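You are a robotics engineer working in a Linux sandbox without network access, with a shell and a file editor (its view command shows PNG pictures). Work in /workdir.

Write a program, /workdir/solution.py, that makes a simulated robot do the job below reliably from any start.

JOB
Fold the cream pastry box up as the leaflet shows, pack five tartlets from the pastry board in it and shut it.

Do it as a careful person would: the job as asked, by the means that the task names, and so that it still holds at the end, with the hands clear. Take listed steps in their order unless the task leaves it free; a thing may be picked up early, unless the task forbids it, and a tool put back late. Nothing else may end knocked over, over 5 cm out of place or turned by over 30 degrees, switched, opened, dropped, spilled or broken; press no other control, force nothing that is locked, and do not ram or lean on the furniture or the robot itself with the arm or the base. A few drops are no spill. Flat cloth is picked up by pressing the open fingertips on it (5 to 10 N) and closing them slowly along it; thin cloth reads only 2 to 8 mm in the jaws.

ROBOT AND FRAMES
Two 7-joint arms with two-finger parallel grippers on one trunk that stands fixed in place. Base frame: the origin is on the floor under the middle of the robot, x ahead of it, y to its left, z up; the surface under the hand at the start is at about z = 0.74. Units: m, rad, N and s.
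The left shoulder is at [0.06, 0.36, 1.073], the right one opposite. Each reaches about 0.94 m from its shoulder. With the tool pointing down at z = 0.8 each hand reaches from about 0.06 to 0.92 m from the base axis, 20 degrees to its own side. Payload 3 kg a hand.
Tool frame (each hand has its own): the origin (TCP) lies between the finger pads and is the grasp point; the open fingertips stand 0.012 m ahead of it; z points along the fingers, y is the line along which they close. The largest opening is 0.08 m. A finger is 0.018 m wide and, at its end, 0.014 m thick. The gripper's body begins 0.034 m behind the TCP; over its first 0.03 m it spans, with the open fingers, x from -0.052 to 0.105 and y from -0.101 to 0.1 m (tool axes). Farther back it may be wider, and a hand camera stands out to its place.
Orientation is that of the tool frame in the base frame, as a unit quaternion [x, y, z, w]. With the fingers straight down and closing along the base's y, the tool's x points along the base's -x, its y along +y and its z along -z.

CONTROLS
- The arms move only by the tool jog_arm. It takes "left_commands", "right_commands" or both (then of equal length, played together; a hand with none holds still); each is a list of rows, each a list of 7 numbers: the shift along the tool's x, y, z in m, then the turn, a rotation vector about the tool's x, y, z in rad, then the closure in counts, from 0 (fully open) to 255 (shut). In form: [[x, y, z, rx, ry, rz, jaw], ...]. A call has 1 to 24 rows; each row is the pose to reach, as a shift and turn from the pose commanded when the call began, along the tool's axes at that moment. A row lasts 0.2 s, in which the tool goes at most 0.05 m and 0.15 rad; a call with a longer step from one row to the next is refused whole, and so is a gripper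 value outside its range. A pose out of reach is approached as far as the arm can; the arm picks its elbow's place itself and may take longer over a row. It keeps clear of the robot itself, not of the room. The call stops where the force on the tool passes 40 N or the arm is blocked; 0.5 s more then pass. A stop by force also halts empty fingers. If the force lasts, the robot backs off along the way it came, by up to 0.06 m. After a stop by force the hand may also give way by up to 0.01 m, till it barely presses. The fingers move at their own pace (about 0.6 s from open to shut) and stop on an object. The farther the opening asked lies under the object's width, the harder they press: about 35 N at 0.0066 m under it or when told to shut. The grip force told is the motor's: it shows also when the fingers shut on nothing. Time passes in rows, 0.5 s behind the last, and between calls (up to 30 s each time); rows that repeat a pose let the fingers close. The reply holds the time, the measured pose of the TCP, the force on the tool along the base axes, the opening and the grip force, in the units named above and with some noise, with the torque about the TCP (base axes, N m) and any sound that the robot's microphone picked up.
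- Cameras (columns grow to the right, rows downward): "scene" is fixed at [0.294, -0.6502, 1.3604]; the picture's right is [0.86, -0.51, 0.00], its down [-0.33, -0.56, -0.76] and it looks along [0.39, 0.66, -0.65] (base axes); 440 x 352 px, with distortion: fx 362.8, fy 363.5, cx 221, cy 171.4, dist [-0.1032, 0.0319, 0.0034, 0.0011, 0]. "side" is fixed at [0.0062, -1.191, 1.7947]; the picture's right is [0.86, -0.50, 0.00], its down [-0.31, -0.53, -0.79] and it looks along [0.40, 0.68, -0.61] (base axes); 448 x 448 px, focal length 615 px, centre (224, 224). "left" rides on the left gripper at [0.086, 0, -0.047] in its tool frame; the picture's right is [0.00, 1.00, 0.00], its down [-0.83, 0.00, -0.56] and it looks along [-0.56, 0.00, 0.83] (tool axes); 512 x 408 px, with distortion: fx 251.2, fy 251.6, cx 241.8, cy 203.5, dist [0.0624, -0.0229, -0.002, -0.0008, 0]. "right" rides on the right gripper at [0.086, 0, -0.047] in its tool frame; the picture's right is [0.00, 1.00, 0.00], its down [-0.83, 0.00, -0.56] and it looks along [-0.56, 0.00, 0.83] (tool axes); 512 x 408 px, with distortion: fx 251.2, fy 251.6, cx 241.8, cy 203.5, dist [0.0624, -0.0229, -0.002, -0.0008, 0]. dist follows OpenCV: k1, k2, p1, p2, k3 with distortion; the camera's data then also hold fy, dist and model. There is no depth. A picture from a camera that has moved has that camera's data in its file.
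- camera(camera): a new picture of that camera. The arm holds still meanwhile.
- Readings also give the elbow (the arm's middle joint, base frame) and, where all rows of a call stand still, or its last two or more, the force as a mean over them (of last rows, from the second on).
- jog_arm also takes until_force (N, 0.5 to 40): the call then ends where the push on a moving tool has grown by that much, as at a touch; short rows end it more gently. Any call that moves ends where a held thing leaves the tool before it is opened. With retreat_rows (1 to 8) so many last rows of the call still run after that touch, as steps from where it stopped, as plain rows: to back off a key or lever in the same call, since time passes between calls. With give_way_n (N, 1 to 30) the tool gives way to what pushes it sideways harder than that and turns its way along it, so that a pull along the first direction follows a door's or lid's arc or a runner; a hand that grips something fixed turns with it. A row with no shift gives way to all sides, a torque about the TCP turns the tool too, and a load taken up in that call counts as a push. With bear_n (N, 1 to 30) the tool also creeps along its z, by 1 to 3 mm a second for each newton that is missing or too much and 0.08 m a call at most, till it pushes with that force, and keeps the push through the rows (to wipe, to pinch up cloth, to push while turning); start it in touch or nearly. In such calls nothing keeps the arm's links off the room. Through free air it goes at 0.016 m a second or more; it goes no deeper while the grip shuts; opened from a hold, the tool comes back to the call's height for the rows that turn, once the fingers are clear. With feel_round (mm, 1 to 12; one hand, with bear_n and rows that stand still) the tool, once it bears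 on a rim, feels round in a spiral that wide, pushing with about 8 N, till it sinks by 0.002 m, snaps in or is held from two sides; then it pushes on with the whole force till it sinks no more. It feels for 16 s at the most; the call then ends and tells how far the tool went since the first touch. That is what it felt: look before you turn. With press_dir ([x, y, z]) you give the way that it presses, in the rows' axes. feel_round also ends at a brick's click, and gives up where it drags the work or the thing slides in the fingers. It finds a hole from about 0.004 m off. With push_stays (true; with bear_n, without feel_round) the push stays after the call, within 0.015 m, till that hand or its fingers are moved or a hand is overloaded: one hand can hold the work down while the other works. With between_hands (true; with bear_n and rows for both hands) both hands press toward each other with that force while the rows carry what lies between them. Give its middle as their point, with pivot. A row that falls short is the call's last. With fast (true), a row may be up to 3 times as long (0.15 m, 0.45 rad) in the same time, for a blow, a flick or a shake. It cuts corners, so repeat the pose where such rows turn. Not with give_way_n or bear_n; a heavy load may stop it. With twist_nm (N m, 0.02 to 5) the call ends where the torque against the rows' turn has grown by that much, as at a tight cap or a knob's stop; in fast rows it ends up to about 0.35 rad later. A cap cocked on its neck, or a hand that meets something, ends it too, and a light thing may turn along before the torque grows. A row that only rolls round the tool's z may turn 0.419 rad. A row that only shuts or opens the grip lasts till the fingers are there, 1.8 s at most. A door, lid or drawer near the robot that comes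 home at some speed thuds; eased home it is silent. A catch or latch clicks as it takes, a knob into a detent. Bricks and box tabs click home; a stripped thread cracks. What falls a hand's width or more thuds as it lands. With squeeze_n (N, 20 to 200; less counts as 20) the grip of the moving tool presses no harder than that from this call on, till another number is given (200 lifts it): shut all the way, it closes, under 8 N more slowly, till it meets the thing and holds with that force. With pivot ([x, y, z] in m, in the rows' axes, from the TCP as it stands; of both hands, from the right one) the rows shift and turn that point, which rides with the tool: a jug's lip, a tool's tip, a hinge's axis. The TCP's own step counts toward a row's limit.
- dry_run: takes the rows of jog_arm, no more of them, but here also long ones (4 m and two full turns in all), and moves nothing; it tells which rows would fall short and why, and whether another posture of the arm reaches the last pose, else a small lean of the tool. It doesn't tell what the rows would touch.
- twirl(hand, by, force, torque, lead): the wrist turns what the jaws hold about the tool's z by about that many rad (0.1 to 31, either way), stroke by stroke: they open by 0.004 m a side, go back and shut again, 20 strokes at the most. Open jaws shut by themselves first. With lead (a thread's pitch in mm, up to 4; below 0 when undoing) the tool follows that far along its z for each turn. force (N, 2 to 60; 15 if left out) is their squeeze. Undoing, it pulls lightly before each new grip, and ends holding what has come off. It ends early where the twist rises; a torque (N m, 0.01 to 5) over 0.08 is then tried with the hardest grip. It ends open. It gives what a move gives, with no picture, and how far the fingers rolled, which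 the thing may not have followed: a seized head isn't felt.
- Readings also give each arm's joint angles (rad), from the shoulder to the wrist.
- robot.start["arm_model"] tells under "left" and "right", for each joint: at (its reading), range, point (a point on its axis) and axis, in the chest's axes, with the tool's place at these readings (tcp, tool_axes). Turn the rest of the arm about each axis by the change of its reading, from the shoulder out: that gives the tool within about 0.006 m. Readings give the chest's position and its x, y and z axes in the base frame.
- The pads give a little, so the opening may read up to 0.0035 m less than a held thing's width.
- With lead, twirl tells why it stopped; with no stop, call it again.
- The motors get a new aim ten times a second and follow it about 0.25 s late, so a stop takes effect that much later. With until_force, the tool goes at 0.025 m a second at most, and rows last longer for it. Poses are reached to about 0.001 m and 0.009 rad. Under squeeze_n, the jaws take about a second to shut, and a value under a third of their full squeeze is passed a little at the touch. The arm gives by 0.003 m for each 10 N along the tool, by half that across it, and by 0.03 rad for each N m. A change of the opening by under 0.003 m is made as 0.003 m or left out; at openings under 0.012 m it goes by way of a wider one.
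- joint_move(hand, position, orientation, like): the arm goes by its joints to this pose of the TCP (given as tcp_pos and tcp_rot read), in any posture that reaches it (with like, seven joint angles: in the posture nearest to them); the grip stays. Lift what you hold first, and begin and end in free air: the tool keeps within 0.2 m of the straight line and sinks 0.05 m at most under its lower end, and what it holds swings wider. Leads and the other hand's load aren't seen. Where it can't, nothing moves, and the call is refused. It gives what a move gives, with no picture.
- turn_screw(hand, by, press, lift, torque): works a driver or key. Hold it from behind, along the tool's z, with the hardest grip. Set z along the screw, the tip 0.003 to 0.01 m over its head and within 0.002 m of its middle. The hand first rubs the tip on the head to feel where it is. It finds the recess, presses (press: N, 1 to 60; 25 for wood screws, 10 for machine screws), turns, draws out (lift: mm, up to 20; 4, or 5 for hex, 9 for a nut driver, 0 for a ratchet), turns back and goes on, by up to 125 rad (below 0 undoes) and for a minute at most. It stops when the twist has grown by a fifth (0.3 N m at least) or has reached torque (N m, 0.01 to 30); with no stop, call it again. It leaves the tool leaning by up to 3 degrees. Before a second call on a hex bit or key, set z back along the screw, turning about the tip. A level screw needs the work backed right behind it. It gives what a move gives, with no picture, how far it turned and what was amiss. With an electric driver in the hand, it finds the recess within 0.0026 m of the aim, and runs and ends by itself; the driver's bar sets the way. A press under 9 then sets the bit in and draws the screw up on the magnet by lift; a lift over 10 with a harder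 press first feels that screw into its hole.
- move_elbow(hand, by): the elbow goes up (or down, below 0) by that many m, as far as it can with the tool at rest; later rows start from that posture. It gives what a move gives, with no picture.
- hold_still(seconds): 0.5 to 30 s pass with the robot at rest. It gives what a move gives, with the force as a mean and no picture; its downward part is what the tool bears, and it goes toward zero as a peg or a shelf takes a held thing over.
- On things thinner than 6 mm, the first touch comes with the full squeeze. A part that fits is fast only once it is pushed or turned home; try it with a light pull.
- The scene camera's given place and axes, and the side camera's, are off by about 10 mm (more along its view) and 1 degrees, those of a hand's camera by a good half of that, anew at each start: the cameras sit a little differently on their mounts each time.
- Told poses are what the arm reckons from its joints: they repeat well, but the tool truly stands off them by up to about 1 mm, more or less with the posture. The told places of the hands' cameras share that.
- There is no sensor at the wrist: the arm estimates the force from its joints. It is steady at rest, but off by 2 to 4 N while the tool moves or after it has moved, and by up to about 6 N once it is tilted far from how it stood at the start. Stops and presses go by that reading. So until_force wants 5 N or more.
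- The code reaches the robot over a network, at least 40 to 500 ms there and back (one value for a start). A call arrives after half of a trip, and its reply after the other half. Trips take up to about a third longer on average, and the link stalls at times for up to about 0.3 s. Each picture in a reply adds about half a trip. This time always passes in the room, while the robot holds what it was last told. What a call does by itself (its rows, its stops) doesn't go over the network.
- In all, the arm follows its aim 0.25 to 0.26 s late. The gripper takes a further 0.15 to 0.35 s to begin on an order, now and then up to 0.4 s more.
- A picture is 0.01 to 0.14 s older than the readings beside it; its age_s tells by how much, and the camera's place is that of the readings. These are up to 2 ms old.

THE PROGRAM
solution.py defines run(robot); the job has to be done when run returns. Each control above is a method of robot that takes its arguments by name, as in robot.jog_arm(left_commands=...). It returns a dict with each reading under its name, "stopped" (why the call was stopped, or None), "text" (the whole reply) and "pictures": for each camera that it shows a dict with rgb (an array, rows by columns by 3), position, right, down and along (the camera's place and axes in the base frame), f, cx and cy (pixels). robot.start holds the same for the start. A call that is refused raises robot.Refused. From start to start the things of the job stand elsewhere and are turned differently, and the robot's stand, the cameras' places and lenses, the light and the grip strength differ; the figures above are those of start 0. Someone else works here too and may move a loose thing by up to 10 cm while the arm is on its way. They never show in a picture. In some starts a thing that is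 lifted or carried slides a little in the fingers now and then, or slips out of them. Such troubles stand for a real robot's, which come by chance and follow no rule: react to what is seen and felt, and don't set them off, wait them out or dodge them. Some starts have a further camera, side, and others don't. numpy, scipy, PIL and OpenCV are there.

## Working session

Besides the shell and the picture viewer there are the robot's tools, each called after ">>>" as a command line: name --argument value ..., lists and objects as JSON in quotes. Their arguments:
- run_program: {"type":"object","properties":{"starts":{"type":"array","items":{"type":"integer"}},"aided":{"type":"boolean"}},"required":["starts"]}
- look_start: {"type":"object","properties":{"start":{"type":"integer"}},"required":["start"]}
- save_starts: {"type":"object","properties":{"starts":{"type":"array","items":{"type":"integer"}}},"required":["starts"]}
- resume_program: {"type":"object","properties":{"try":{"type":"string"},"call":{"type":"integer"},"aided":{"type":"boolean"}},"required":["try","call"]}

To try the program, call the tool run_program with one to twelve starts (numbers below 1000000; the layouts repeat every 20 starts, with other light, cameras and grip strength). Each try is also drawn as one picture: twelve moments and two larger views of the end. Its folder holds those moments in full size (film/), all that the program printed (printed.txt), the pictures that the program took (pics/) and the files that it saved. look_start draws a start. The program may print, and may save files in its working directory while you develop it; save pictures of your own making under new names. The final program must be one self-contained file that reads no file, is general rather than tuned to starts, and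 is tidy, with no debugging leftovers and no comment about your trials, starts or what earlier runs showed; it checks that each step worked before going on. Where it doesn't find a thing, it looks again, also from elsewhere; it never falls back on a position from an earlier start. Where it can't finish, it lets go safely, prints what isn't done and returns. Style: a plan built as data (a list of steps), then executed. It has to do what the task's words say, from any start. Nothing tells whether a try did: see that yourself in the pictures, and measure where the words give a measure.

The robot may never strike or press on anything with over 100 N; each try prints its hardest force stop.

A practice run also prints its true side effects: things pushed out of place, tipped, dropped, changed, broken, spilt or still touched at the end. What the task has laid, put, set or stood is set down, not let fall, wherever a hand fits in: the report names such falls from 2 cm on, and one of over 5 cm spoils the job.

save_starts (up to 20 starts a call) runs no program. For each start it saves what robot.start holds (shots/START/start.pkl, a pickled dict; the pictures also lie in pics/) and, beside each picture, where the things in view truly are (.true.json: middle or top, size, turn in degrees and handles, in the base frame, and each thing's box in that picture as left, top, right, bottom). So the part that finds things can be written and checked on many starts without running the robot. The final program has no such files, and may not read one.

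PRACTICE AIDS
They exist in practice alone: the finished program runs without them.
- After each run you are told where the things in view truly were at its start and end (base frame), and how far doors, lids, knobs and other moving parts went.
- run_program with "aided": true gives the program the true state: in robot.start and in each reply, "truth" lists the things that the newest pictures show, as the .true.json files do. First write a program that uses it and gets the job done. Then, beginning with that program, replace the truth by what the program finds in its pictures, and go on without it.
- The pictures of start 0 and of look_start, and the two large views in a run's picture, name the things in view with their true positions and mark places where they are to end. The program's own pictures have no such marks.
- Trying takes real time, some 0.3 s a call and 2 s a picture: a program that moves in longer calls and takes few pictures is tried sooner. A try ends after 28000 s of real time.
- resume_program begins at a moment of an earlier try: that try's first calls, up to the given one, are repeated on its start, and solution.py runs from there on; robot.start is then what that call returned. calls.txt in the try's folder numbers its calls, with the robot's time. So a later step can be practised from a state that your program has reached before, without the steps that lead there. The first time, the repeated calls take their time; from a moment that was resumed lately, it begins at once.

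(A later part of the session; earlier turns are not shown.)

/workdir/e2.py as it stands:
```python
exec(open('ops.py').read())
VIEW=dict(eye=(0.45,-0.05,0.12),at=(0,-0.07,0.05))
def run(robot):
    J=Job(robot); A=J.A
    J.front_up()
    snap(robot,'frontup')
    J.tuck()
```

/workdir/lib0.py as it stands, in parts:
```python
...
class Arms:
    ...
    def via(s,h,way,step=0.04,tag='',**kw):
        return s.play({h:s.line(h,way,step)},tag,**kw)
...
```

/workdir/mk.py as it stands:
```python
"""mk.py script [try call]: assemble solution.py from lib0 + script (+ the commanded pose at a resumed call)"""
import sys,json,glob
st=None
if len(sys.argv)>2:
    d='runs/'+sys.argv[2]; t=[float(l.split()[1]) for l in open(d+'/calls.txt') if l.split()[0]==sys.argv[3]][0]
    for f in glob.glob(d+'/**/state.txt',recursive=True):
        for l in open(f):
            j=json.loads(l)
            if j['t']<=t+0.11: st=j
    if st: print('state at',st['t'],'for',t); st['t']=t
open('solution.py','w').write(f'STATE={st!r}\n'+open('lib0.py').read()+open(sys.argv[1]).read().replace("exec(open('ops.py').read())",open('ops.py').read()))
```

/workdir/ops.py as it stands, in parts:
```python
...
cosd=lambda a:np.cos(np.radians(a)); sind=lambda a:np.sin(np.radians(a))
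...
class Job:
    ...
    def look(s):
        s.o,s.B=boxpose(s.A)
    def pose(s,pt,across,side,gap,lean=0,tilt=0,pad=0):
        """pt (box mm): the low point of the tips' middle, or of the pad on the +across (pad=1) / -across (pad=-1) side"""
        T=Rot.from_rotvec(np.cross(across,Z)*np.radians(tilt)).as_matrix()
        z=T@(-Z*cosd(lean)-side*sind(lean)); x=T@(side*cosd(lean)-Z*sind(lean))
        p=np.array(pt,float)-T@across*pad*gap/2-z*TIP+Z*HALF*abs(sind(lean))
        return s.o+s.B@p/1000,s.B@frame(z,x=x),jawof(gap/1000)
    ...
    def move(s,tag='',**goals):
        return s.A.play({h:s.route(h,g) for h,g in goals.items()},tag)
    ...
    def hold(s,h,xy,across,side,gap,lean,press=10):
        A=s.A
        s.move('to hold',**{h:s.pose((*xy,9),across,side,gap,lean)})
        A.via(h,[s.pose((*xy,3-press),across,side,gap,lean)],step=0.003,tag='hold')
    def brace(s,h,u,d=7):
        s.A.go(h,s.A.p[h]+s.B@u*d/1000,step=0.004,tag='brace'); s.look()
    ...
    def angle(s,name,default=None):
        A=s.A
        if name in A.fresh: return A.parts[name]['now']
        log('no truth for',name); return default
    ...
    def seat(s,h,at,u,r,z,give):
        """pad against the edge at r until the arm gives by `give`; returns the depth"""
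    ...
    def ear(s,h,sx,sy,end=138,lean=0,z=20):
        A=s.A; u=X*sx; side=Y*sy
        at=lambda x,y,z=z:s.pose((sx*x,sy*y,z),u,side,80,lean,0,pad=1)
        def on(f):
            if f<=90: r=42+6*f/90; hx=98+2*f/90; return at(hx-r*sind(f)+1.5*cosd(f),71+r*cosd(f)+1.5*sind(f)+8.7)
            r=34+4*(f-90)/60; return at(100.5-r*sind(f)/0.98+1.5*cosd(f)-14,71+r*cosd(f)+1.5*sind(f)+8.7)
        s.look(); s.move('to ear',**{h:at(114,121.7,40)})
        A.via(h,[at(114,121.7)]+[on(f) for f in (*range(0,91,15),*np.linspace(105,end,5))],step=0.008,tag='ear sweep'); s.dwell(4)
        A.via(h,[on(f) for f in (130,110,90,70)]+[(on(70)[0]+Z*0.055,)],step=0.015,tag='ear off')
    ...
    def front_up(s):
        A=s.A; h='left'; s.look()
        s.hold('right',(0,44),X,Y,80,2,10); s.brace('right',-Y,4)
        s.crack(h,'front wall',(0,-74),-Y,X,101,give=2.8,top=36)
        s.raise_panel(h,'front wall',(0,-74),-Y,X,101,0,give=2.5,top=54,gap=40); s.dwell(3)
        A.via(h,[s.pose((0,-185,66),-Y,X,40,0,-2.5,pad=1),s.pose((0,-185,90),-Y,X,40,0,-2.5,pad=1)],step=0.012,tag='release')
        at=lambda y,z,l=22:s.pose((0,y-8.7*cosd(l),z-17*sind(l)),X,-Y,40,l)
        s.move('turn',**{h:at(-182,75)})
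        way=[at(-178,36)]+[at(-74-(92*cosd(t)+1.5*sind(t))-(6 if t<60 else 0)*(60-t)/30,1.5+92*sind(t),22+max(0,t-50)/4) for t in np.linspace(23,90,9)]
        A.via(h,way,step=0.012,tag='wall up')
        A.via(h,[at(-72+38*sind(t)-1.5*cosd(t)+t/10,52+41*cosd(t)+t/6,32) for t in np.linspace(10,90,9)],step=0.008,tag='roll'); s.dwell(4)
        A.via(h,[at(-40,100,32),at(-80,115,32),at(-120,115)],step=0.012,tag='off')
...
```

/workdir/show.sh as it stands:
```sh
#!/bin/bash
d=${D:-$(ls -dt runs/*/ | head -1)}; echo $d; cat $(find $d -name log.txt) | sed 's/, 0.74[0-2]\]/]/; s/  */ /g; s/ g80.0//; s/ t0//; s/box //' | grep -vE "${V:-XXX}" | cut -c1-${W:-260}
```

```bash
cd /workdir && V="to hold|to edge|regrip|to ear|to push|still|lift|place|release" ./show.sh | sed 's/ [LR][BF]*[ES]=[0-9-]*//g'
```

```text
runs/029_start0/
state restored
[196.9] hold r: e[ 1.1 -0.1 8.7] 0.5 F[-5.2 -4.1 25.3] | [0.528, -0.203] -177.0
[197.8] brace r: e[ 1.5 -3.1 8.5] 0.8 F[ -2.6 -11.4 26.4] | [0.529, -0.202] -177.0
[201.4] in l: e[1. 4.1 2.4] 0.9 F[-2.2 14. 6.7] | [0.529, -0.201] -177.0
[202.2] in+ l: e[1.1 2.5 2.4] 0.8 F[-0.3 9.7 5.8] | [0.529, -0.201] -177.0
[206.0] TRY x0 lean0 tilt-2.5 give3 z-1 v1 l: e[ 0.9 2.9 -0.8] 0.6 F[-0.6 8.4 1.5] | [0.529, -0.201] -177.0 FW=4 IW=2 WT=2
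[209.9] in l: e[0.7 3.6 2.8] 0.8 F[-2.5 10.6 7.4] | [0.529, -0.201] -177.0 IW=1 WT=1
[210.8] in+ l: e[0.8 2.4 2.8] 0.8 F[-0.9 7.3 6.7] | [0.529, -0.201] -177.0 IW=1 WT=1
[212.4] TRY x0 lean0 tilt-2.5 give3 z-1 v4 l: e[ 0.7 2.6 -0.5] 0.5 F[-1.7 6.9 1. ] | [0.529, -0.201] -177.0 FW=5 IW=2 WT=3
[216.5] in l: e[0.9 5. 2.5] 0.9 F[-3.7 16.3 8.1] | [0.529, -0.2] -177.0 IW=1 WT=1
[220.4] TRY x0 lean0 tilt-2.5 give4.5 z-1 v1 l: e[ 1.2 5.1 -1. ] 0.6 F[ 1.4 11.5 1.1] | [0.529, -0.201] -177.0 FW=4 IW=3 WT=3
[224.5] in l: e[0.5 2.8 3.1] 0.9 F[-3.4 7.7 8.3] | [0.53, -0.2] -177.0 IW=1 WT=1
[228.3] TRY x0 lean0 tilt-2.5 give1.8 z-1 v1 l: e[ 0.7 3. -1.4] 0.6 F[-0.9 8. -0.4] | [0.53, -0.2] -177.0 FW=4 IW=2 WT=2
[232.2] in l: e[1.4 3.5 2.9] 1.3 F[-2.2 10.6 8.7] | [0.53, -0.2] -177.0 IW=1 WT=1
[233.0] in+ l: e[1.5 2.4 2.9] 1.2 F[-2.2 8.9 8.7] | [0.53, -0.2] -177.0 IW=1 WT=1
[236.9] TRY x0 lean0 tilt-5 give3 z-1 v1 l: e[ 0.9 2.8 -0.7] 0.4 F[ 1. 8.2 -0.2] | [0.53, -0.2] -177.0 FW=5 IW=2 WT=3
[241.1] in l: e[0.9 3.5 3.5] 1.4 F[-1.4 9. 11.5] | [0.53, -0.2] -177.0 IW=1 WT=1
[245.0] TRY x0 lean0 tilt-8 give3 z-1 v1 l: e[ 0.7 3.9 -0.9] 0.5 F[-1.6 8.9 -0.2] | [0.53, -0.2] -177.0 FW=4 IW=2 WT=3
[249.3] in l: e[1. 3.7 2.1] 0.8 F[-0.6 10.2 7.4] | [0.53, -0.199] -177.0 IW=1 WT=1
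[253.1] TRY x0 lean10 tilt-2.5 give3 z-1 v1 l: e[ 1.2 3.7 -1.5] 0.5 F[-1.1 9.8 -1.8] | [0.53, -0.2] -177.0 FW=5 IW=2 WT=3
[257.4] in l: e[0.8 3.8 2. ] 0.8 F[-3.5 7.8 6.5] | [0.53, -0.199] -177.0 IW=1 WT=1
[261.3] TRY x0 lean20 tilt-2.5 give3 z-1 v1 l: e[ 0.6 4. -1.4] 0.6 F[-1.3 10.4 0. ] | [0.53, -0.2] -177.0 FW=4 IW=3 WT=3
[265.9] in l: e[0.1 3.3 0.3] 0.7 F[-1.6 7.2 2.1] | [0.53, -0.199] -177.0 IW=1 WT=1
[269.1] TRY x0 lean0 tilt-2.5 give3 z1.2 v1 l: e[ 0. 3.3 -0.6] 0.6 F[-0.4 7.2 1.1] | [0.53, -0.199] -177.0 FW=5 IW=3 WT=3
[273.6] in l: e[8.9 3.8 6.2] 2.2 F[14.8 6.9 9.4] g79.5 | [0.526, -0.199] -175.0 IW=1 WT=1
[274.7] in+ l: e[8.7 6.9 6.1] 2.3 F[13.4 14.1 11.7] | [0.525, -0.199] -175.0 IW=1 WT=1
[278.5] TRY x50 lean0 tilt-2.5 give3 z-1 v1 l: e[4.6 5.1 1.6] 1.2 F[ 7.8 11.9 1.8] | [0.524, -0.2] -174.0 FW=4 IW=2 WT=3
[282.6] in l: e[1.1 4.2 2.3] 0.8 F[-1.8 11.1 7.3] | [0.525, -0.2] -175.0 IW=1 WT=1
[283.4] in+ l: e[1.3 2.5 2.3] 0.8 F[-1. 9.6 7. ] | [0.525, -0.2] -175.0 IW=1 WT=1
[285.5] TRY x0 lean0 tilt-2.5 give3 z-1 v2.5 l: e[ 1.2 2.8 -1.2] 0.4 F[1.7 6.2 0.5] | [0.525, -0.2] -175.0 FW=5 IW=2 WT=2
```

```bash
cd /workdir
sed -i 's/at=lambda x,y,z=z:s.pose((sx\*x,sy\*y,z),u,side,80,lean,0,pad=1)/at=lambda x,y,z=z:s.pose((sx*x,sy*y,z),u,side,50,lean,0,pad=1)/' ops.py; python3 mk.py e2.py 027_start0 75
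```

```text
state at 193.3 for 193.3
```

>>> resume_program --try "027_start0" --call 75 --aided true

```text
start 0: the program ran to its end; ended at 240 s after 21 calls; force stops 0; side effects: tart box is still touched; picture: runs/030_start0/film.png
truly, at the start (base frame, m): cream pastry box middle [0.665, -0.058, 0.741], turned 169.0 degrees; tartlet middle [0.637, 0.191, 0.761], turned -83.0 degrees; cream pastry box inside top [0.665, -0.059, 0.743], turned 169.0 degrees; tartlet middle [0.717, 0.164, 0.761], turned -58.0 degrees; tartlet middle [0.557, 0.217, 0.761], turned -108.0 degrees; tartlet middle [0.702, 0.253, 0.761], turned -8.0 degrees; tartlet middle [0.622, 0.28, 0.761], turned -33.0 degrees; cream pastry box back wall middle [0.646, -0.154, 0.741], turned to -0.0 degrees (shut 90.0, open 0.0); cream pastry box right back ear middle [0.528, -0.131, 0.741], turned to 0.0 degrees (shut 90.0, open 0.0); cream pastry box right lid wing middle [0.52, -0.228, 0.741], turned to 0.0 degrees (shut 90.0, open 0.0); cream pastry box lid middle [0.629, -0.246, 0.741], turned to 0.0 degrees (shut 90.0, open 0.0); cream pastry box right side middle [0.546, -0.035, 0.741], turned to 0.0 degrees (shut 90.0, open 0.0); cream pastry box lid flap middle [0.612, -0.333, 0.741], turned to 0.0 degrees (shut 90.0, open 0.0); cream pastry box left back ear middle [0.765, -0.176, 0.741], turned to 0.0 degrees (shut 90.0, open 0.0); cream pastry box left lid wing middle [0.736, -0.269, 0.741], turned to 0.0 degrees (shut 90.0, open 0.0); cream pastry box left side middle [0.783, -0.081, 0.741], turned to 0.0 degrees (shut 90.0, open 0.0)
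truly, at the end (base frame, m): cream pastry box middle [0.531, -0.199, 0.741], turned -177.0 degrees; cream pastry box inside top [0.531, -0.201, 0.743], turned -177.0 degrees; tartlet middle [0.622, 0.28, 0.761], turned -33.0 degrees; cream pastry box inner wall middle [0.523, -0.047, 0.742], turned to -0.6 degrees (shut 90.0, open 0.0); cream pastry box wall top middle [0.525, -0.074, 0.742], turned to -0.5 degrees (shut 90.0, open 0.0); cream pastry box front wall middle [0.526, -0.101, 0.742], turned to 0.6 degrees (shut 90.0, open 0.0); cream pastry box back wall middle [0.535, -0.297, 0.742], turned to 0.0 degrees (shut 90.0, open 0.0); cream pastry box right back ear middle [0.459, -0.276, 0.77], turned to 84.7 degrees (shut 90.0, open 0.0); cream pastry box left back ear middle [0.609, -0.271, 0.77], turned to 80.4 degrees (shut 90.0, open 0.0); cream pastry box right front ear middle [0.452, -0.121, 0.77], turned to 68.4 degrees (shut 90.0, open 0.0); cream pastry box left front ear middle [0.6, -0.118, 0.771], turned to 76.1 degrees (shut 90.0, open 0.0); cream pastry box right side middle [0.43, -0.204, 0.765], turned to 79.0 degrees (shut 90.0, open 0.0); cream pastry box left side middle [0.632, -0.194, 0.765], turned to 78.3 degrees (shut 90.0, open 0.0); cream pastry box lid middle [0.54, -0.39, 0.742], turned to -0.0 degrees (shut 90.0, open 0.0); cream pastry box right lid wing middle [0.43, -0.398, 0.742], turned to 0.0 degrees (shut 90.0, open 0.0); cream pastry box left lid wing middle [0.65, -0.388, 0.742], turned to 0.0 degrees (shut 90.0, open 0.0)
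truly, parts that move: cream pastry box back wall turns from 90 (shut) to 0 (open) degrees: -0 at the start, -0 to -0 on the way, 0 at the end; cream pastry box right back ear turns from 90 (shut) to 0 (open) degrees: 0 at the start, 0 to 84.7 on the way, 84.7 at the end; cream pastry box right lid wing turns from 90 (shut) to 0 (open) degrees: 0 at the start, 0 to 0 on the way, 0 at the end; cream pastry box lid turns from 90 (shut) to 0 (open) degrees: 0 at the start, 0 to 0.1 on the way, -0 at the end; cream pastry box right side turns from 90 (shut) to 0 (open) degrees: 0 at the start, 0 to 79 on the way, 79 at the end; cream pastry box lid flap turns from 90 (shut) to 0 (open) degrees: 0 at the start, 0 to 0 on the way, 0 at the end; cream pastry box left back ear turns from 90 (shut) to 0 (open) degrees: 0 at the start, 0 to 80.4 on the way, 80.4 at the end; cream pastry box left lid wing turns from 90 (shut) to 0 (open) degrees: 0 at the start, 0 to 0 on the way, 0 at the end
```

```bash
cd /workdir && V="to hold|to edge|regrip|to ear|to push|still|lift|place" ./show.sh | sed 's/ [LR]BE=[0-9-]*//g'
```

```text
runs/030_start0/
state restored
[197.5] hold r: e[ 0.2 -0.3 9.7] 0.5 F[-6.4 -3.2 25.1] | [0.529, -0.203] -177.0 LFE=76 LS=78 RFE=68 RS=79
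[198.6] brace r: e[ 0.9 -2.8 9.5] 0.8 F[-6.1 -9.2 27.2] | [0.529, -0.202] -177.0 LFE=76 LS=78 RFE=68 RS=79
[202.2] in l: e[1.6 3.5 3.4] 0.8 F[-2.1 9.8 8.4] | [0.53, -0.201] -177.0 LFE=76 LS=78 RFE=68 RS=79
[205.6] arc36 l: e[0.3 0. 1. ] 0.4 F[-1.9 2. -0.2] | [0.53, -0.201] -177.0 FW=1 LFE=76 LS=78 RFE=68 RS=79
[207.8] release l: e[ 0.2 -0.2 0.2] 0.3 F[-1.5 0.7 0. ] | [0.53, -0.2] -177.0 FW=1 LFE=76 LS=78 RFE=68 RS=79
[209.9] in l: e[1.7 3.1 3.3] 0.7 F[-2.4 9.3 6.8] | [0.53, -0.2] -177.0 LFE=76 LS=78 RFE=68 RS=79
[213.3] arc36 l: e[ 0.4 -0.2 0.6] 0.2 F[-0.6 -0.8 -0.2] | [0.53, -0.2] -177.0 LFE=76 LS=78 RFE=68 RS=79
[215.6] release l: e[ 0.4 -0.8 0.5] 0.3 F[-0.8 0.6 2.5] | [0.53, -0.2] -177.0 LFE=76 LS=78 RFE=68 RS=79
[217.6] in l: e[0.5 3.4 1.2] 0.7 F[-2.1 8.3 4.4] | [0.53, -0.2] -177.0 LFE=76 LS=78 RFE=68 RS=79
[218.4] in+ l: e[0.6 1.5 1.3] 0.5 F[-1.2 5.3 4.4] | [0.53, -0.2] -177.0 LFE=76 LS=78 RFE=68 RS=79
[221.8] arc36 l: e[ 0.8 -0.3 0.8] 0.3 F[-1.2 -0.2 -0.4] | [0.53, -0.2] -177.0 LFE=76 LS=78 RFE=68 RS=79
[224.1] release l: e[-0. -0.2 0.4] 0.3 F[0.7 0.2 1.2] | [0.53, -0.2] -177.0 LFE=76 LS=78 RFE=68 RS=79
[226.1] in l: e[1.2 3.6 2.7] 0.7 F[-4.4 11.5 7.7] | [0.53, -0.199] -177.0 LFE=76 LS=78 RFE=68 RS=79
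[226.9] in+ l: e[1.2 2.2 2.8] 0.6 F[-2.9 7.4 5. ] | [0.53, -0.199] -177.0 LFE=76 LS=78 RFE=68 RS=79
[230.4] arc36 l: e[1. 0.2 0.4] 0.3 F[-0.4 0.5 -1.1] | [0.53, -0.199] -177.0 LFE=76 LS=78 RFE=68 RS=79
[232.6] release l: e[ 0.3 -0.1 0.5] 0.3 F[-1.1 0.1 -0.2] | [0.531, -0.199] -177.0 LFE=76 LS=78 RFE=68 RS=79
[234.7] in l: e[1.1 3.1 3.6] 0.7 F[-2.9 11.4 8.4] | [0.531, -0.199] -177.0 LFE=76 LS=78 RFE=68 RS=79
[238.1] arc36 l: e[1. 0.1 0.7] 0.2 F[-1.5 1. -0.6] | [0.531, -0.199] -177.0 LFE=76 LS=78 RFE=68 RS=79
[240.4] release l: e[ 0.4 -0.5 1.2] 0.3 F[-0.4 -0.7 1.4] | [0.531, -0.199] -177.0 LFE=76 LS=78 RFE=68 RS=79
```

```bash
cd /workdir; cat > x.py <<'E'
exec(open('ops.py').read())
def run(robot):
    J=Job(robot); A=J.A; h='left'
    J.hold('right',(0,44),X,Y,80,2,9); J.brace('right',-Y,4)
    u=-Y; L=101
    for give,zs in ((3,[4.2,8.4,12]),(3,[4.2,8.4,12]),(4.5,[4.2,8.4,12]),(3,[2,6,10,12]),(3,[0,4.2,8.4,12]),(3,[7,12]),(3,[0,1,2,4,8,12])):
        J.look(); hinge=np.array([0,-74,0.])
        at=lambda r,z:J.pose(hinge+u*r+Z*z,u,X,80,0,-2.5,pad=1)
        if A.p[h][2]>0.79: J.move('to edge',left=at(L+8,8))
        else: A.via(h,[at(L+8,8)],tag='to edge')
        d,e=J.seat(h,at,u,L,-1.2,give)
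        A.via(h,[at(L-d-z/12,z-e[2]) for z in zs],tag=f'TRY give{give} {zs}')
        if len(zs)<6: A.via(h,[at(L+6,10),at(L+8,8)],step=0.01,tag='release')
    for a,b in ((7,14),(14,21),(21,28),(28,36)):
        A.via(h,[at(L*cosd(t)-d-min(1,t/10)+max(0,t-25)/8,L*sind(t)-e[2]) for t in np.linspace(a,b,4)[1:]],tag=f'arc{b}')
E
python3 mk.py x.py 027_start0 75
```

```text
state at 193.3 for 193.3
```

>>> resume_program --try "027_start0" --call 75 --aided true

```text
start 0: the program ran to its end; ended at 199 s after 3 calls; force stops 1, the hardest at 40 N; side effects: tart box is still touched; picture: runs/031_start0/film.png
truly, at the start (base frame, m): cream pastry box middle [0.665, -0.058, 0.741], turned 169.0 degrees; tartlet middle [0.637, 0.191, 0.761], turned -83.0 degrees; cream pastry box inside top [0.665, -0.059, 0.743], turned 169.0 degrees; tartlet middle [0.717, 0.164, 0.761], turned -58.0 degrees; tartlet middle [0.557, 0.217, 0.761], turned -108.0 degrees; tartlet middle [0.702, 0.253, 0.761], turned -8.0 degrees; tartlet middle [0.622, 0.28, 0.761], turned -33.0 degrees; cream pastry box back wall middle [0.646, -0.154, 0.741], turned to -0.0 degrees (shut 90.0, open 0.0); cream pastry box right back ear middle [0.528, -0.131, 0.741], turned to 0.0 degrees (shut 90.0, open 0.0); cream pastry box right lid wing middle [0.52, -0.228, 0.741], turned to 0.0 degrees (shut 90.0, open 0.0); cream pastry box lid middle [0.629, -0.246, 0.741], turned to 0.0 degrees (shut 90.0, open 0.0); cream pastry box right side middle [0.546, -0.035, 0.741], turned to 0.0 degrees (shut 90.0, open 0.0); cream pastry box lid flap middle [0.612, -0.333, 0.741], turned to 0.0 degrees (shut 90.0, open 0.0); cream pastry box left back ear middle [0.765,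 -0.176, 0.741], turned to 0.0 degrees (shut 90.0, open 0.0); cream pastry box left lid wing middle [0.736, -0.269, 0.741], turned to 0.0 degrees (shut 90.0, open 0.0); cream pastry box left side middle [0.783, -0.081, 0.741], turned to 0.0 degrees (shut 90.0, open 0.0)
truly, at the end (base frame, m): cream pastry box middle [0.529, -0.202, 0.741], turned -177.0 degrees; cream pastry box inside top [0.529, -0.203, 0.743], turned -177.0 degrees; tartlet middle [0.622, 0.28, 0.761], turned -33.0 degrees; cream pastry box back wall middle [0.533, -0.3, 0.742], turned to 0.0 degrees (shut 90.0, open 0.0); cream pastry box left back ear middle [0.607, -0.273, 0.77], turned to 80.4 degrees (shut 90.0, open 0.0); cream pastry box right back ear middle [0.457, -0.278, 0.77], turned to 84.7 degrees (shut 90.0, open 0.0); cream pastry box left side middle [0.63, -0.197, 0.765], turned to 78.3 degrees (shut 90.0, open 0.0); cream pastry box right side middle [0.428, -0.206, 0.765], turned to 79.0 degrees (shut 90.0, open 0.0); cream pastry box inner wall middle [0.522, -0.049, 0.742], turned to -0.0 degrees (shut 90.0, open 0.0); cream pastry box wall top middle [0.523, -0.076, 0.742], turned to 0.3 degrees (shut 90.0, open 0.0); cream pastry box left front ear middle [0.599, -0.121, 0.771], turned to 76.1 degrees (shut 90.0, open 0.0); cream pastry box front wall middle [0.524, -0.103, 0.741], turned to 0.0 degrees (shut 90.0, open 0.0); cream pastry box lid middle [0.537, -0.393, 0.742], turned to -0.0 degrees (shut 90.0, open 0.0); cream pastry box right front ear middle [0.451, -0.124, 0.77], turned to 68.4 degrees (shut 90.0, open 0.0); cream pastry box left lid wing middle [0.647, -0.391, 0.742], turned to 0.0 degrees (shut 90.0, open 0.0); cream pastry box right lid wing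 middle [0.427, -0.401, 0.742], turned to 0.0 degrees (shut 90.0, open 0.0)
truly, parts that move: cream pastry box back wall turns from 90 (shut) to 0 (open) degrees: -0 at the start, -0 to -0 on the way, 0 at the end; cream pastry box right back ear turns from 90 (shut) to 0 (open) degrees: 0 at the start, 0 to 84.7 on the way, 84.7 at the end; cream pastry box right lid wing turns from 90 (shut) to 0 (open) degrees: 0 at the start, 0 to 0 on the way, 0 at the end; cream pastry box lid turns from 90 (shut) to 0 (open) degrees: 0 at the start, 0 to 0.1 on the way, -0 at the end; cream pastry box right side turns from 90 (shut) to 0 (open) degrees: 0 at the start, 0 to 79 on the way, 79 at the end; cream pastry box lid flap turns from 90 (shut) to 0 (open) degrees: 0 at the start, 0 to 0 on the way, 0 at the end; cream pastry box left back ear turns from 90 (shut) to 0 (open) degrees: 0 at the start, 0 to 80.4 on the way, 80.4 at the end; cream pastry box left lid wing turns from 90 (shut) to 0 (open) degrees: 0 at the start, 0 to 0 on the way, 0 at the end
```

```bash
cd /workdir && V="to hold|to edge|regrip|to ear|to push|still|lift|place|release" ./show.sh | sed 's/ [LR][BF]*[ES]=[0-9-]*//g'
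```

```text
runs/031_start0/
state restored
[197.5] hold r: e[ 0.6 -0.6 8.7] 0.5 F[-6.3 -3. 22.4] | [0.528, -0.203] -177.0
[198.7] brace r: e[ 1.9 -3.7 8.9] 0.8 F[ 0.1 -0.6 4. ] | [0.529, -0.202] -177.0 stopped in row 2 (right hand): the force on the tool passed its limit at 40 N (the readings are from after the stop)
```

```bash
cd /workdir; sed -i "s/X,Y,80,2,9); J.brace('right',-Y,4)/X,Y,80,2,7); J.brace('right',-Y,3)/" x.py; sed -i "s/X,Y,80,2,10); s.brace('right',-Y,4)/X,Y,80,2,7); s.brace('right',-Y,3)/" ops.py; python3 mk.py x.py 027_start0 75
```

```text
state at 193.3 for 193.3
```

>>> resume_program --try "027_start0" --call 75 --aided true

```text
start 0: the program ran to its end; ended at 198 s after 3 calls; force stops 1, the hardest at 40 N; side effects: tart box is still touched; picture: runs/032_start0/film.png
truly, at the start (base frame, m): cream pastry box middle [0.665, -0.058, 0.741], turned 169.0 degrees; tartlet middle [0.637, 0.191, 0.761], turned -83.0 degrees; cream pastry box inside top [0.665, -0.059, 0.743], turned 169.0 degrees; tartlet middle [0.717, 0.164, 0.761], turned -58.0 degrees; tartlet middle [0.557, 0.217, 0.761], turned -108.0 degrees; tartlet middle [0.702, 0.253, 0.761], turned -8.0 degrees; tartlet middle [0.622, 0.28, 0.761], turned -33.0 degrees; cream pastry box back wall middle [0.646, -0.154, 0.741], turned to -0.0 degrees (shut 90.0, open 0.0); cream pastry box right back ear middle [0.528, -0.131, 0.741], turned to 0.0 degrees (shut 90.0, open 0.0); cream pastry box right lid wing middle [0.52, -0.228, 0.741], turned to 0.0 degrees (shut 90.0, open 0.0); cream pastry box lid middle [0.629, -0.246, 0.741], turned to 0.0 degrees (shut 90.0, open 0.0); cream pastry box right side middle [0.546, -0.035, 0.741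], turned to 0.0 degrees (shut 90.0, open 0.0); cream pastry box lid flap middle [0.612, -0.333, 0.741], turned to 0.0 degrees (shut 90.0, open 0.0); cream pastry box left back ear middle [0.765, -0.176, 0.741], turned to 0.0 degrees (shut 90.0, open 0.0); cream pastry box left lid wing middle [0.736, -0.269, 0.741], turned to 0.0 degrees (shut 90.0, open 0.0); cream pastry box left side middle [0.783, -0.081, 0.741], turned to 0.0 degrees (shut 90.0, open 0.0)
truly, at the end (base frame, m): cream pastry box middle [0.528, -0.202, 0.741], turned -177.0 degrees; cream pastry box inside top [0.528, -0.204, 0.743], turned -177.0 degrees; tartlet middle [0.622, 0.28, 0.761], turned -33.0 degrees; cream pastry box back wall middle [0.533, -0.3, 0.742], turned to 0.0 degrees (shut 90.0, open 0.0); cream pastry box left back ear middle [0.607, -0.274, 0.77], turned to 80.4 degrees (shut 90.0, open 0.0); cream pastry box right back ear middle [0.457, -0.279, 0.77], turned to 84.7 degrees (shut 90.0, open 0.0); cream pastry box left side middle [0.63, -0.198, 0.765], turned to 78.3 degrees (shut 90.0, open 0.0); cream pastry box right side middle [0.427, -0.207, 0.765], turned to 79.0 degrees (shut 90.0, open 0.0); cream pastry box inner wall middle [0.521, -0.05, 0.742], turned to -0.0 degrees (shut 90.0, open 0.0); cream pastry box wall top middle [0.523, -0.077, 0.742], turned to 0.3 degrees (shut 90.0, open 0.0); cream pastry box left front ear middle [0.598, -0.121, 0.771], turned to 76.1 degrees (shut 90.0, open 0.0); cream pastry box front wall middle [0.524, -0.104, 0.742], turned to 0.0 degrees (shut 90.0, open 0.0); cream pastry box lid middle [0.537, -0.393, 0.742], turned to -0.0 degrees (shut 90.0, open 0.0); cream pastry box right front ear middle [0.45, -0.124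, 0.77], turned to 68.4 degrees (shut 90.0, open 0.0); cream pastry box left lid wing middle [0.647, -0.391, 0.742], turned to 0.0 degrees (shut 90.0, open 0.0); cream pastry box right lid wing middle [0.427, -0.401, 0.742], turned to 0.0 degrees (shut 90.0, open 0.0)
truly, parts that move: cream pastry box back wall turns from 90 (shut) to 0 (open) degrees: -0 at the start, -0 to -0 on the way, 0 at the end; cream pastry box right back ear turns from 90 (shut) to 0 (open) degrees: 0 at the start, 0 to 84.7 on the way, 84.7 at the end; cream pastry box right lid wing turns from 90 (shut) to 0 (open) degrees: 0 at the start, 0 to 0 on the way, 0 at the end; cream pastry box lid turns from 90 (shut) to 0 (open) degrees: 0 at the start, 0 to 0.1 on the way, -0 at the end; cream pastry box right side turns from 90 (shut) to 0 (open) degrees: 0 at the start, 0 to 79 on the way, 79 at the end; cream pastry box lid flap turns from 90 (shut) to 0 (open) degrees: 0 at the start, 0 to 0 on the way, 0 at the end; cream pastry box left back ear turns from 90 (shut) to 0 (open) degrees: 0 at the start, 0 to 80.4 on the way, 80.4 at the end; cream pastry box left lid wing turns from 90 (shut) to 0 (open) degrees: 0 at the start, 0 to 0 on the way, 0 at the end
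```

```bash
cd /workdir && V="to hold|to edge|regrip|to ear|to push|still|lift|place|release" ./show.sh | sed 's/ [LR][BF]*[ES]=[0-9-]*//g'
```

```text
runs/032_start0/
state restored
[197.3] hold r: e[ 0.5 -0.6 6.8] 0.4 F[-4.8 -2.5 16.8] | [0.528, -0.203] -177.0
[198.4] brace r: e[ 1.2 -3.5 6.9] 0.6 F[ 0.9 -0.5 2.9] | [0.528, -0.202] -177.0 stopped in row 1 (right hand): the force on the tool passed its limit at 40 N (the readings are from after the stop)
```

```bash
cd /workdir; sed -i "s/X,Y,80,2,7); J.brace('right',-Y,3)/X,Y,80,2,9)/" x.py; sed -i "s/X,Y,80,2,7); s.brace('right',-Y,3)/X,Y,80,2,9)/" ops.py; python3 mk.py x.py 027_start0 75
```

```text
state at 193.3 for 193.3
```

>>> resume_program --try "027_start0" --call 75 --aided true

```text
start 0: the program ran to its end; ended at 242 s after 35 calls; force stops 0; side effects: tart box is still touched; tart box inner is still touched; picture: runs/033_start0/film.png
truly, at the start (base frame, m): cream pastry box middle [0.665, -0.058, 0.741], turned 169.0 degrees; tartlet middle [0.637, 0.191, 0.761], turned -83.0 degrees; cream pastry box inside top [0.665, -0.059, 0.743], turned 169.0 degrees; tartlet middle [0.717, 0.164, 0.761], turned -58.0 degrees; tartlet middle [0.557, 0.217, 0.761], turned -108.0 degrees; tartlet middle [0.702, 0.253, 0.761], turned -8.0 degrees; tartlet middle [0.622, 0.28, 0.761], turned -33.0 degrees; cream pastry box back wall middle [0.646, -0.154, 0.741], turned to -0.0 degrees (shut 90.0, open 0.0); cream pastry box right back ear middle [0.528, -0.131, 0.741], turned to 0.0 degrees (shut 90.0, open 0.0); cream pastry box right lid wing middle [0.52, -0.228, 0.741], turned to 0.0 degrees (shut 90.0, open 0.0); cream pastry box lid middle [0.629, -0.246,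 0.741], turned to 0.0 degrees (shut 90.0, open 0.0); cream pastry box right side middle [0.546, -0.035, 0.741], turned to 0.0 degrees (shut 90.0, open 0.0); cream pastry box lid flap middle [0.612, -0.333, 0.741], turned to 0.0 degrees (shut 90.0, open 0.0); cream pastry box left back ear middle [0.765, -0.176, 0.741], turned to 0.0 degrees (shut 90.0, open 0.0); cream pastry box left lid wing middle [0.736, -0.269, 0.741], turned to 0.0 degrees (shut 90.0, open 0.0); cream pastry box left side middle [0.783, -0.081, 0.741], turned to 0.0 degrees (shut 90.0, open 0.0)
truly, at the end (base frame, m): cream pastry box middle [0.529, -0.203, 0.741], turned -177.0 degrees; cream pastry box inside top [0.529, -0.204, 0.743], turned -177.0 degrees; tartlet middle [0.622, 0.28, 0.761], turned -33.0 degrees; cream pastry box inner wall middle [0.523, -0.065, 0.785], turned to 9.7 degrees (shut 90.0, open 0.0); cream pastry box wall top middle [0.524, -0.083, 0.765], turned to 10.9 degrees (shut 90.0, open 0.0); cream pastry box back wall middle [0.534, -0.301, 0.741], turned to 0.0 degrees (shut 90.0, open 0.0); cream pastry box front wall middle [0.525, -0.107, 0.752], turned to 26.9 degrees (shut 90.0, open 0.0); cream pastry box right back ear middle [0.458, -0.279, 0.77], turned to 84.7 degrees (shut 90.0, open 0.0); cream pastry box left back ear middle [0.608, -0.274, 0.77], turned to 80.4 degrees (shut 90.0, open 0.0); cream pastry box left front ear middle [0.599, -0.122, 0.771], turned to 76.1 degrees (shut 90.0, open 0.0); cream pastry box right front ear middle [0.451, -0.125, 0.77], turned to 68.4 degrees (shut 90.0, open 0.0); cream pastry box left side middle [0.631, -0.198, 0.765], turned to 78.3 degrees (shut 90.0, open 0.0); cream pastry box right side middle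 [0.428, -0.207, 0.765], turned to 79.0 degrees (shut 90.0, open 0.0); cream pastry box lid middle [0.538, -0.394, 0.741], turned to -0.0 degrees (shut 90.0, open 0.0); cream pastry box left lid wing middle [0.648, -0.392, 0.742], turned to 0.0 degrees (shut 90.0, open 0.0); cream pastry box right lid wing middle [0.428, -0.402, 0.742], turned to 0.0 degrees (shut 90.0, open 0.0)
truly, parts that move: cream pastry box back wall turns from 90 (shut) to 0 (open) degrees: -0 at the start, -0 to -0 on the way, 0 at the end; cream pastry box right back ear turns from 90 (shut) to 0 (open) degrees: 0 at the start, 0 to 84.7 on the way, 84.7 at the end; cream pastry box right lid wing turns from 90 (shut) to 0 (open) degrees: 0 at the start, 0 to 0 on the way, 0 at the end; cream pastry box lid turns from 90 (shut) to 0 (open) degrees: 0 at the start, 0 to 0.1 on the way, -0 at the end; cream pastry box right side turns from 90 (shut) to 0 (open) degrees: 0 at the start, 0 to 79 on the way, 79 at the end; cream pastry box lid flap turns from 90 (shut) to 0 (open) degrees: 0 at the start, 0 to 0 on the way, 0 at the end; cream pastry box left back ear turns from 90 (shut) to 0 (open) degrees: 0 at the start, 0 to 80.4 on the way, 80.4 at the end; cream pastry box left lid wing turns from 90 (shut) to 0 (open) degrees: 0 at the start, 0 to 0 on the way, 0 at the end
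```

```bash
cd /workdir && V="to hold|to edge|regrip|to ear|to push|still|lift|place|release" ./show.sh | sed 's/ [LR][BF]*[ES]=[0-9-]*//g'
```

```text
runs/033_start0/
state restored
[197.5] hold r: e[ 0.6 -0.6 8.7] 0.5 F[-6.3 -3. 22.4] | [0.528, -0.203] -177.0
[201.1] in l: e[1.5 3.7 2.8] 0.8 F[-0.1 8.4 7.6] | [0.528, -0.203] -177.0
[202.4] TRY give3 [4.2, 8.4, 12] l: e[ 1.4 4.1 -1.4] 0.4 F[-1.6 7.8 -0.5] | [0.529, -0.203] -177.0 FW=4 IW=2 WT=2
[206.5] in l: e[1.7 3.8 3. ] 0.8 F[-2.2 10.9 9.6] | [0.529, -0.203] -177.0 IW=1 WT=1
[207.7] TRY give3 [4.2, 8.4, 12] l: e[ 1.8 3.9 -1.5] 0.4 F[-0.6 8.4 -0.7] | [0.529, -0.203] -177.0 FW=4 IW=2 WT=3
[212.0] in l: e[1.1 5. 2.8] 0.9 F[-6.2 15.6 8.7] | [0.529, -0.203] -177.0 IW=1 WT=1
[212.8] in+ l: e[1.2 3.9 2.8] 0.9 F[-5. 12.9 8. ] | [0.529, -0.203] -177.0 IW=1 WT=1
[214.1] TRY give4.5 [4.2, 8.4, 12] l: e[ 1.5 4.4 -1.3] 0.5 F[-0.1 8.3 0.2] | [0.529, -0.203] -177.0 FW=4 IW=2 WT=3
[218.2] in l: e[1.7 3.7 2.4] 0.7 F[-1.8 9.5 6.5] | [0.529, -0.203] -177.0 IW=1 WT=1
[219.6] TRY give3 [2, 6, 10, 12] l: e[ 1.4 3.6 -0.9] 0.4 F[1. 7. 1.1] | [0.529, -0.203] -177.0 FW=5 IW=3 WT=3
[223.7] in l: e[1.5 3.6 2.7] 0.8 F[-5.3 10.7 8.2] | [0.529, -0.203] -177.0 IW=1 WT=1
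[224.5] in+ l: e[1.6 2.5 2.7] 0.8 F[-4.5 8.8 7.6] | [0.529, -0.203] -177.0 IW=1 WT=1
[226.0] TRY give3 [0, 4.2, 8.4, 12] l: e[ 1.7 3. -1.2] 0.1 F[0.2 5.8 1.4] | [0.529, -0.203] -177.0 FW=4 IW=2 WT=2
[229.9] in l: e[1.6 3.5 2.5] 0.7 F[-4.1 9.4 8.4] | [0.529, -0.202] -177.0 IW=1 WT=1
[230.9] TRY give3 [7, 12] l: e[ 1.5 3.7 -1.9] 0.3 F[0.1 7.4 0.5] | [0.529, -0.202] -177.0 FW=4 IW=2 WT=3
[235.0] in l: e[1.1 3.5 2.5] 0.7 F[-1.6 10.6 6.2] | [0.529, -0.202] -177.0 IW=1 WT=1
[236.8] TRY give3 [0, 1, 2, 4, 8, 12] l: e[ 1.2 3.7 -1.5] 0.3 F[-1. 6.5 0.2] | [0.529, -0.203] -177.0 FW=5 IW=2 WT=3
[238.1] arc14 l: e[ 1.1 3.9 -1.1] 0.2 F[-1.2 8.7 1.4] | [0.529, -0.203] -177.0 FW=8 IW=6 WT=7
[239.4] arc21 l: e[ 1.2 3.5 -0.8] 0.2 F[-0.6 5.2 1. ] | [0.529, -0.203] -177.0 FW=13 IW=8 WT=9
[240.6] arc28 l: e[ 1.3 2.7 -0.9] 0.2 F[0.5 5.9 2.1] | [0.529, -0.203] -177.0 FW=19 IW=10 WT=11
[241.8] arc36 l: e[ 0.9 1.9 -0.4] 0.2 F[-1.3 2. -2.2] | [0.529, -0.203] -177.0 FW=27 IW=10 WT=11
```

```bash
cd /workdir && cat > x.py <<'E'
exec(open('ops.py').read())
def run(robot):
    J=Job(robot); A=J.A; h='left'
    J.hold('right',(0,44),X,Y,80,2,9)
    u=-Y; L=101
    for n in (14,3,5,7,9,11,14):
        J.look(); hinge=np.array([0,-74,0.])
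        at=lambda r,z:J.pose(hinge+u*r+Z*z,u,X,80,0,-2.5,pad=1)
        if A.p[h][2]>0.79: J.move('to edge',left=at(L+8,8))
        else: A.via(h,[at(L+8,8)],tag='to edge')
        d,e=J.seat(h,at,u,L,-1.2,2.8)
        A.via(h,[at(L*cosd(t)-d-min(1,t/10)+max(0,t-25)/8,L*sind(t)-e[2]) for t in np.linspace(0,36,int(L/8)+3)[1:n+1]],tag=f'TRY {n}')
        A.via(h,[at(L+6,max(8,n*4-8)),at(L+8,8)],step=0.01,tag='release')
        if J.angle('front wall',0)>3: break
E
python3 mk.py x.py 027_start0 75
```

```text
state at 193.3 for 193.3
```

>>> resume_program --try "027_start0" --call 75 --aided true

```text
start 0: the program ran to its end; ended at 250 s after 33 calls; force stops 0; side effects: tart box is still touched; picture: runs/034_start0/film.png
truly, at the start (base frame, m): cream pastry box middle [0.665, -0.058, 0.741], turned 169.0 degrees; tartlet middle [0.637, 0.191, 0.761], turned -83.0 degrees; cream pastry box inside top [0.665, -0.059, 0.743], turned 169.0 degrees; tartlet middle [0.717, 0.164, 0.761], turned -58.0 degrees; tartlet middle [0.557, 0.217, 0.761], turned -108.0 degrees; tartlet middle [0.702, 0.253, 0.761], turned -8.0 degrees; tartlet middle [0.622, 0.28, 0.761], turned -33.0 degrees; cream pastry box back wall middle [0.646, -0.154, 0.741], turned to -0.0 degrees (shut 90.0, open 0.0); cream pastry box right back ear middle [0.528, -0.131, 0.741], turned to 0.0 degrees (shut 90.0, open 0.0); cream pastry box right lid wing middle [0.52, -0.228, 0.741], turned to 0.0 degrees (shut 90.0, open 0.0); cream pastry box lid middle [0.629, -0.246, 0.741], turned to 0.0 degrees (shut 90.0, open 0.0); cream pastry box right side middle [0.546, -0.035, 0.741], turned to 0.0 degrees (shut 90.0, open 0.0); cream pastry box lid flap middle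 [0.612, -0.333, 0.741], turned to 0.0 degrees (shut 90.0, open 0.0); cream pastry box left back ear middle [0.765, -0.176, 0.741], turned to 0.0 degrees (shut 90.0, open 0.0); cream pastry box left lid wing middle [0.736, -0.269, 0.741], turned to 0.0 degrees (shut 90.0, open 0.0); cream pastry box left side middle [0.783, -0.081, 0.741], turned to 0.0 degrees (shut 90.0, open 0.0)
truly, at the end (base frame, m): cream pastry box middle [0.53, -0.203, 0.741], turned -177.0 degrees; cream pastry box inside top [0.53, -0.205, 0.743], turned -177.0 degrees; tartlet middle [0.622, 0.28, 0.761], turned -33.0 degrees; cream pastry box inner wall middle [0.522, -0.05, 0.742], turned to -0.3 degrees (shut 90.0, open 0.0); cream pastry box wall top middle [0.523, -0.077, 0.742], turned to -0.2 degrees (shut 90.0, open 0.0); cream pastry box front wall middle [0.525, -0.105, 0.742], turned to 0.3 degrees (shut 90.0, open 0.0); cream pastry box back wall middle [0.534, -0.301, 0.742], turned to 0.0 degrees (shut 90.0, open 0.0); cream pastry box left back ear middle [0.608, -0.274, 0.77], turned to 80.4 degrees (shut 90.0, open 0.0); cream pastry box right back ear middle [0.459, -0.28, 0.77], turned to 84.7 degrees (shut 90.0, open 0.0); cream pastry box right front ear middle [0.451, -0.125, 0.77], turned to 68.4 degrees (shut 90.0, open 0.0); cream pastry box left front ear middle [0.599, -0.122, 0.771], turned to 76.1 degrees (shut 90.0, open 0.0); cream pastry box left side middle [0.631, -0.198, 0.765], turned to 78.2 degrees (shut 90.0, open 0.0); cream pastry box right side middle [0.429, -0.208, 0.765], turned to 79.0 degrees (shut 90.0, open 0.0); cream pastry box lid middle [0.539, -0.394, 0.742], turned to -0.0 degrees (shut 90.0, open 0.0); cream pastry box left lid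 wing middle [0.649, -0.392, 0.742], turned to 0.0 degrees (shut 90.0, open 0.0); cream pastry box right lid wing middle [0.429, -0.402, 0.742], turned to 0.0 degrees (shut 90.0, open 0.0)
truly, parts that move: cream pastry box back wall turns from 90 (shut) to 0 (open) degrees: -0 at the start, -0 to -0 on the way, 0 at the end; cream pastry box right back ear turns from 90 (shut) to 0 (open) degrees: 0 at the start, 0 to 84.7 on the way, 84.7 at the end; cream pastry box right lid wing turns from 90 (shut) to 0 (open) degrees: 0 at the start, 0 to 0 on the way, 0 at the end; cream pastry box lid turns from 90 (shut) to 0 (open) degrees: 0 at the start, 0 to 0.1 on the way, -0 at the end; cream pastry box right side turns from 90 (shut) to 0 (open) degrees: 0 at the start, 0 to 79 on the way, 79 at the end; cream pastry box lid flap turns from 90 (shut) to 0 (open) degrees: 0 at the start, 0 to 0 on the way, 0 at the end; cream pastry box left back ear turns from 90 (shut) to 0 (open) degrees: 0 at the start, 0 to 80.4 on the way, 80.4 at the end; cream pastry box left lid wing turns from 90 (shut) to 0 (open) degrees: 0 at the start, 0 to 0 on the way, 0 at the end
```

```bash
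cd /workdir && V="to hold|to edge|regrip|to ear|to push|still|lift|place" ./show.sh | sed 's/ [LR][BF]*[ES]=[0-9-]*//g'
```

```text
runs/034_start0/
state restored
[196.9] hold r: e[0.7 0. 8.7] 0.5 F[-5.2 -3.8 25.1] | [0.528, -0.203] -177.0
[200.5] in l: e[1.2 3.5 2.8] 0.8 F[-2.2 10. 9.3] | [0.528, -0.203] -177.0
[201.4] in+ l: e[1.2 2.1 2.9] 0.7 F[-1.8 6.4 7.4] | [0.529, -0.203] -177.0
[204.8] TRY 14 l: e[-0.2 -0. 0.4] 0.4 F[ 0.5 -1. 0.4] | [0.529, -0.203] -177.0
[207.0] release l: e[0.6 0.1 0.8] 0.4 F[-1.2 1. -0.8] | [0.529, -0.203] -177.0
[209.9] in l: e[1.3 3.5 3.1] 0.8 F[-3.2 11.1 7.6] | [0.529, -0.202] -177.0
[211.1] TRY 3 l: e[ 1.3 4.2 -0.8] 0.5 F[-0.5 9.8 0.5] | [0.529, -0.203] -177.0 FW=4 IW=2 WT=3
[212.4] release l: e[ 0.3 -0.2 1. ] 0.3 F[-0.4 -0.2 1. ] | [0.529, -0.203] -177.0 IW=1 WT=1
[215.2] in l: e[1.4 3.5 3.2] 0.8 F[-2. 8.4 8.7] | [0.529, -0.203] -177.0 IW=1 WT=1
[216.1] in+ l: e[1.4 2.4 3.2] 0.8 F[-1.1 6.8 8.1] | [0.529, -0.203] -177.0 IW=1 WT=1
[217.7] TRY 5 l: e[ 1.4 3.3 -1.1] 0.3 F[-0.6 8.9 0.9] | [0.529, -0.203] -177.0 FW=8 IW=5 WT=6
[218.9] release l: e[ 0.4 -0. -0. ] 0.4 F[-1.5 0.3 2.8] | [0.529, -0.203] -177.0 IW=1 WT=1
[221.8] in l: e[1.6 3.5 2.7] 0.7 F[-4. 9.6 9.5] | [0.529, -0.203] -177.0 IW=1
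[222.6] in+ l: e[1.5 2.4 2.8] 0.7 F[-2.4 7.9 7.4] | [0.529, -0.203] -177.0 IW=1
[224.7] TRY 7 l: e[ 1.5 3.3 -0.6] 0.2 F[0.2 6.5 0.1] | [0.529, -0.203] -177.0 FW=11 IW=7 WT=8
[226.1] release l: e[-0.1 -0. 0.7] 0.3 F[-1.5 1.7 1.2] | [0.529, -0.203] -177.0
[229.0] in l: e[1.4 3.5 3.1] 0.7 F[-3.1 10.5 7.1] | [0.529, -0.203] -177.0
[231.4] TRY 9 l: e[ 1.4 3.8 -0.2] 0.4 F[-1. 9.6 -0.3] | [0.529, -0.203] -177.0 FW=13 IW=10 WT=11
[233.2] release l: e[0.1 0.5 0.5] 0.4 F[-1.4 0.8 -0.8] | [0.529, -0.203] -177.0
[236.1] in l: e[1.1 3.1 2.8] 0.7 F[-4.1 9.6 7.1] | [0.529, -0.203] -177.0
[238.9] TRY 11 l: e[0.1 0.1 0.3] 0.3 F[-1. 3.4 1. ] | [0.529, -0.203] -177.0
[240.8] release l: e[0.5 0.1 1.1] 0.3 F[0.3 0.6 0.9] | [0.53, -0.203] -177.0
[243.6] in l: e[1.5 3.6 2.9] 0.7 F[-2.6 8.3 7.4] | [0.53, -0.203] -177.0
[247.1] TRY 14 l: e[0.4 0.2 0.5] 0.2 F[ 1.1 1.7 -1.1] | [0.53, -0.203] -177.0
[249.5] release l: e[-0. 0.1 0.3] 0.2 F[-1.6 1.6 1.3] | [0.53, -0.203] -177.0
```

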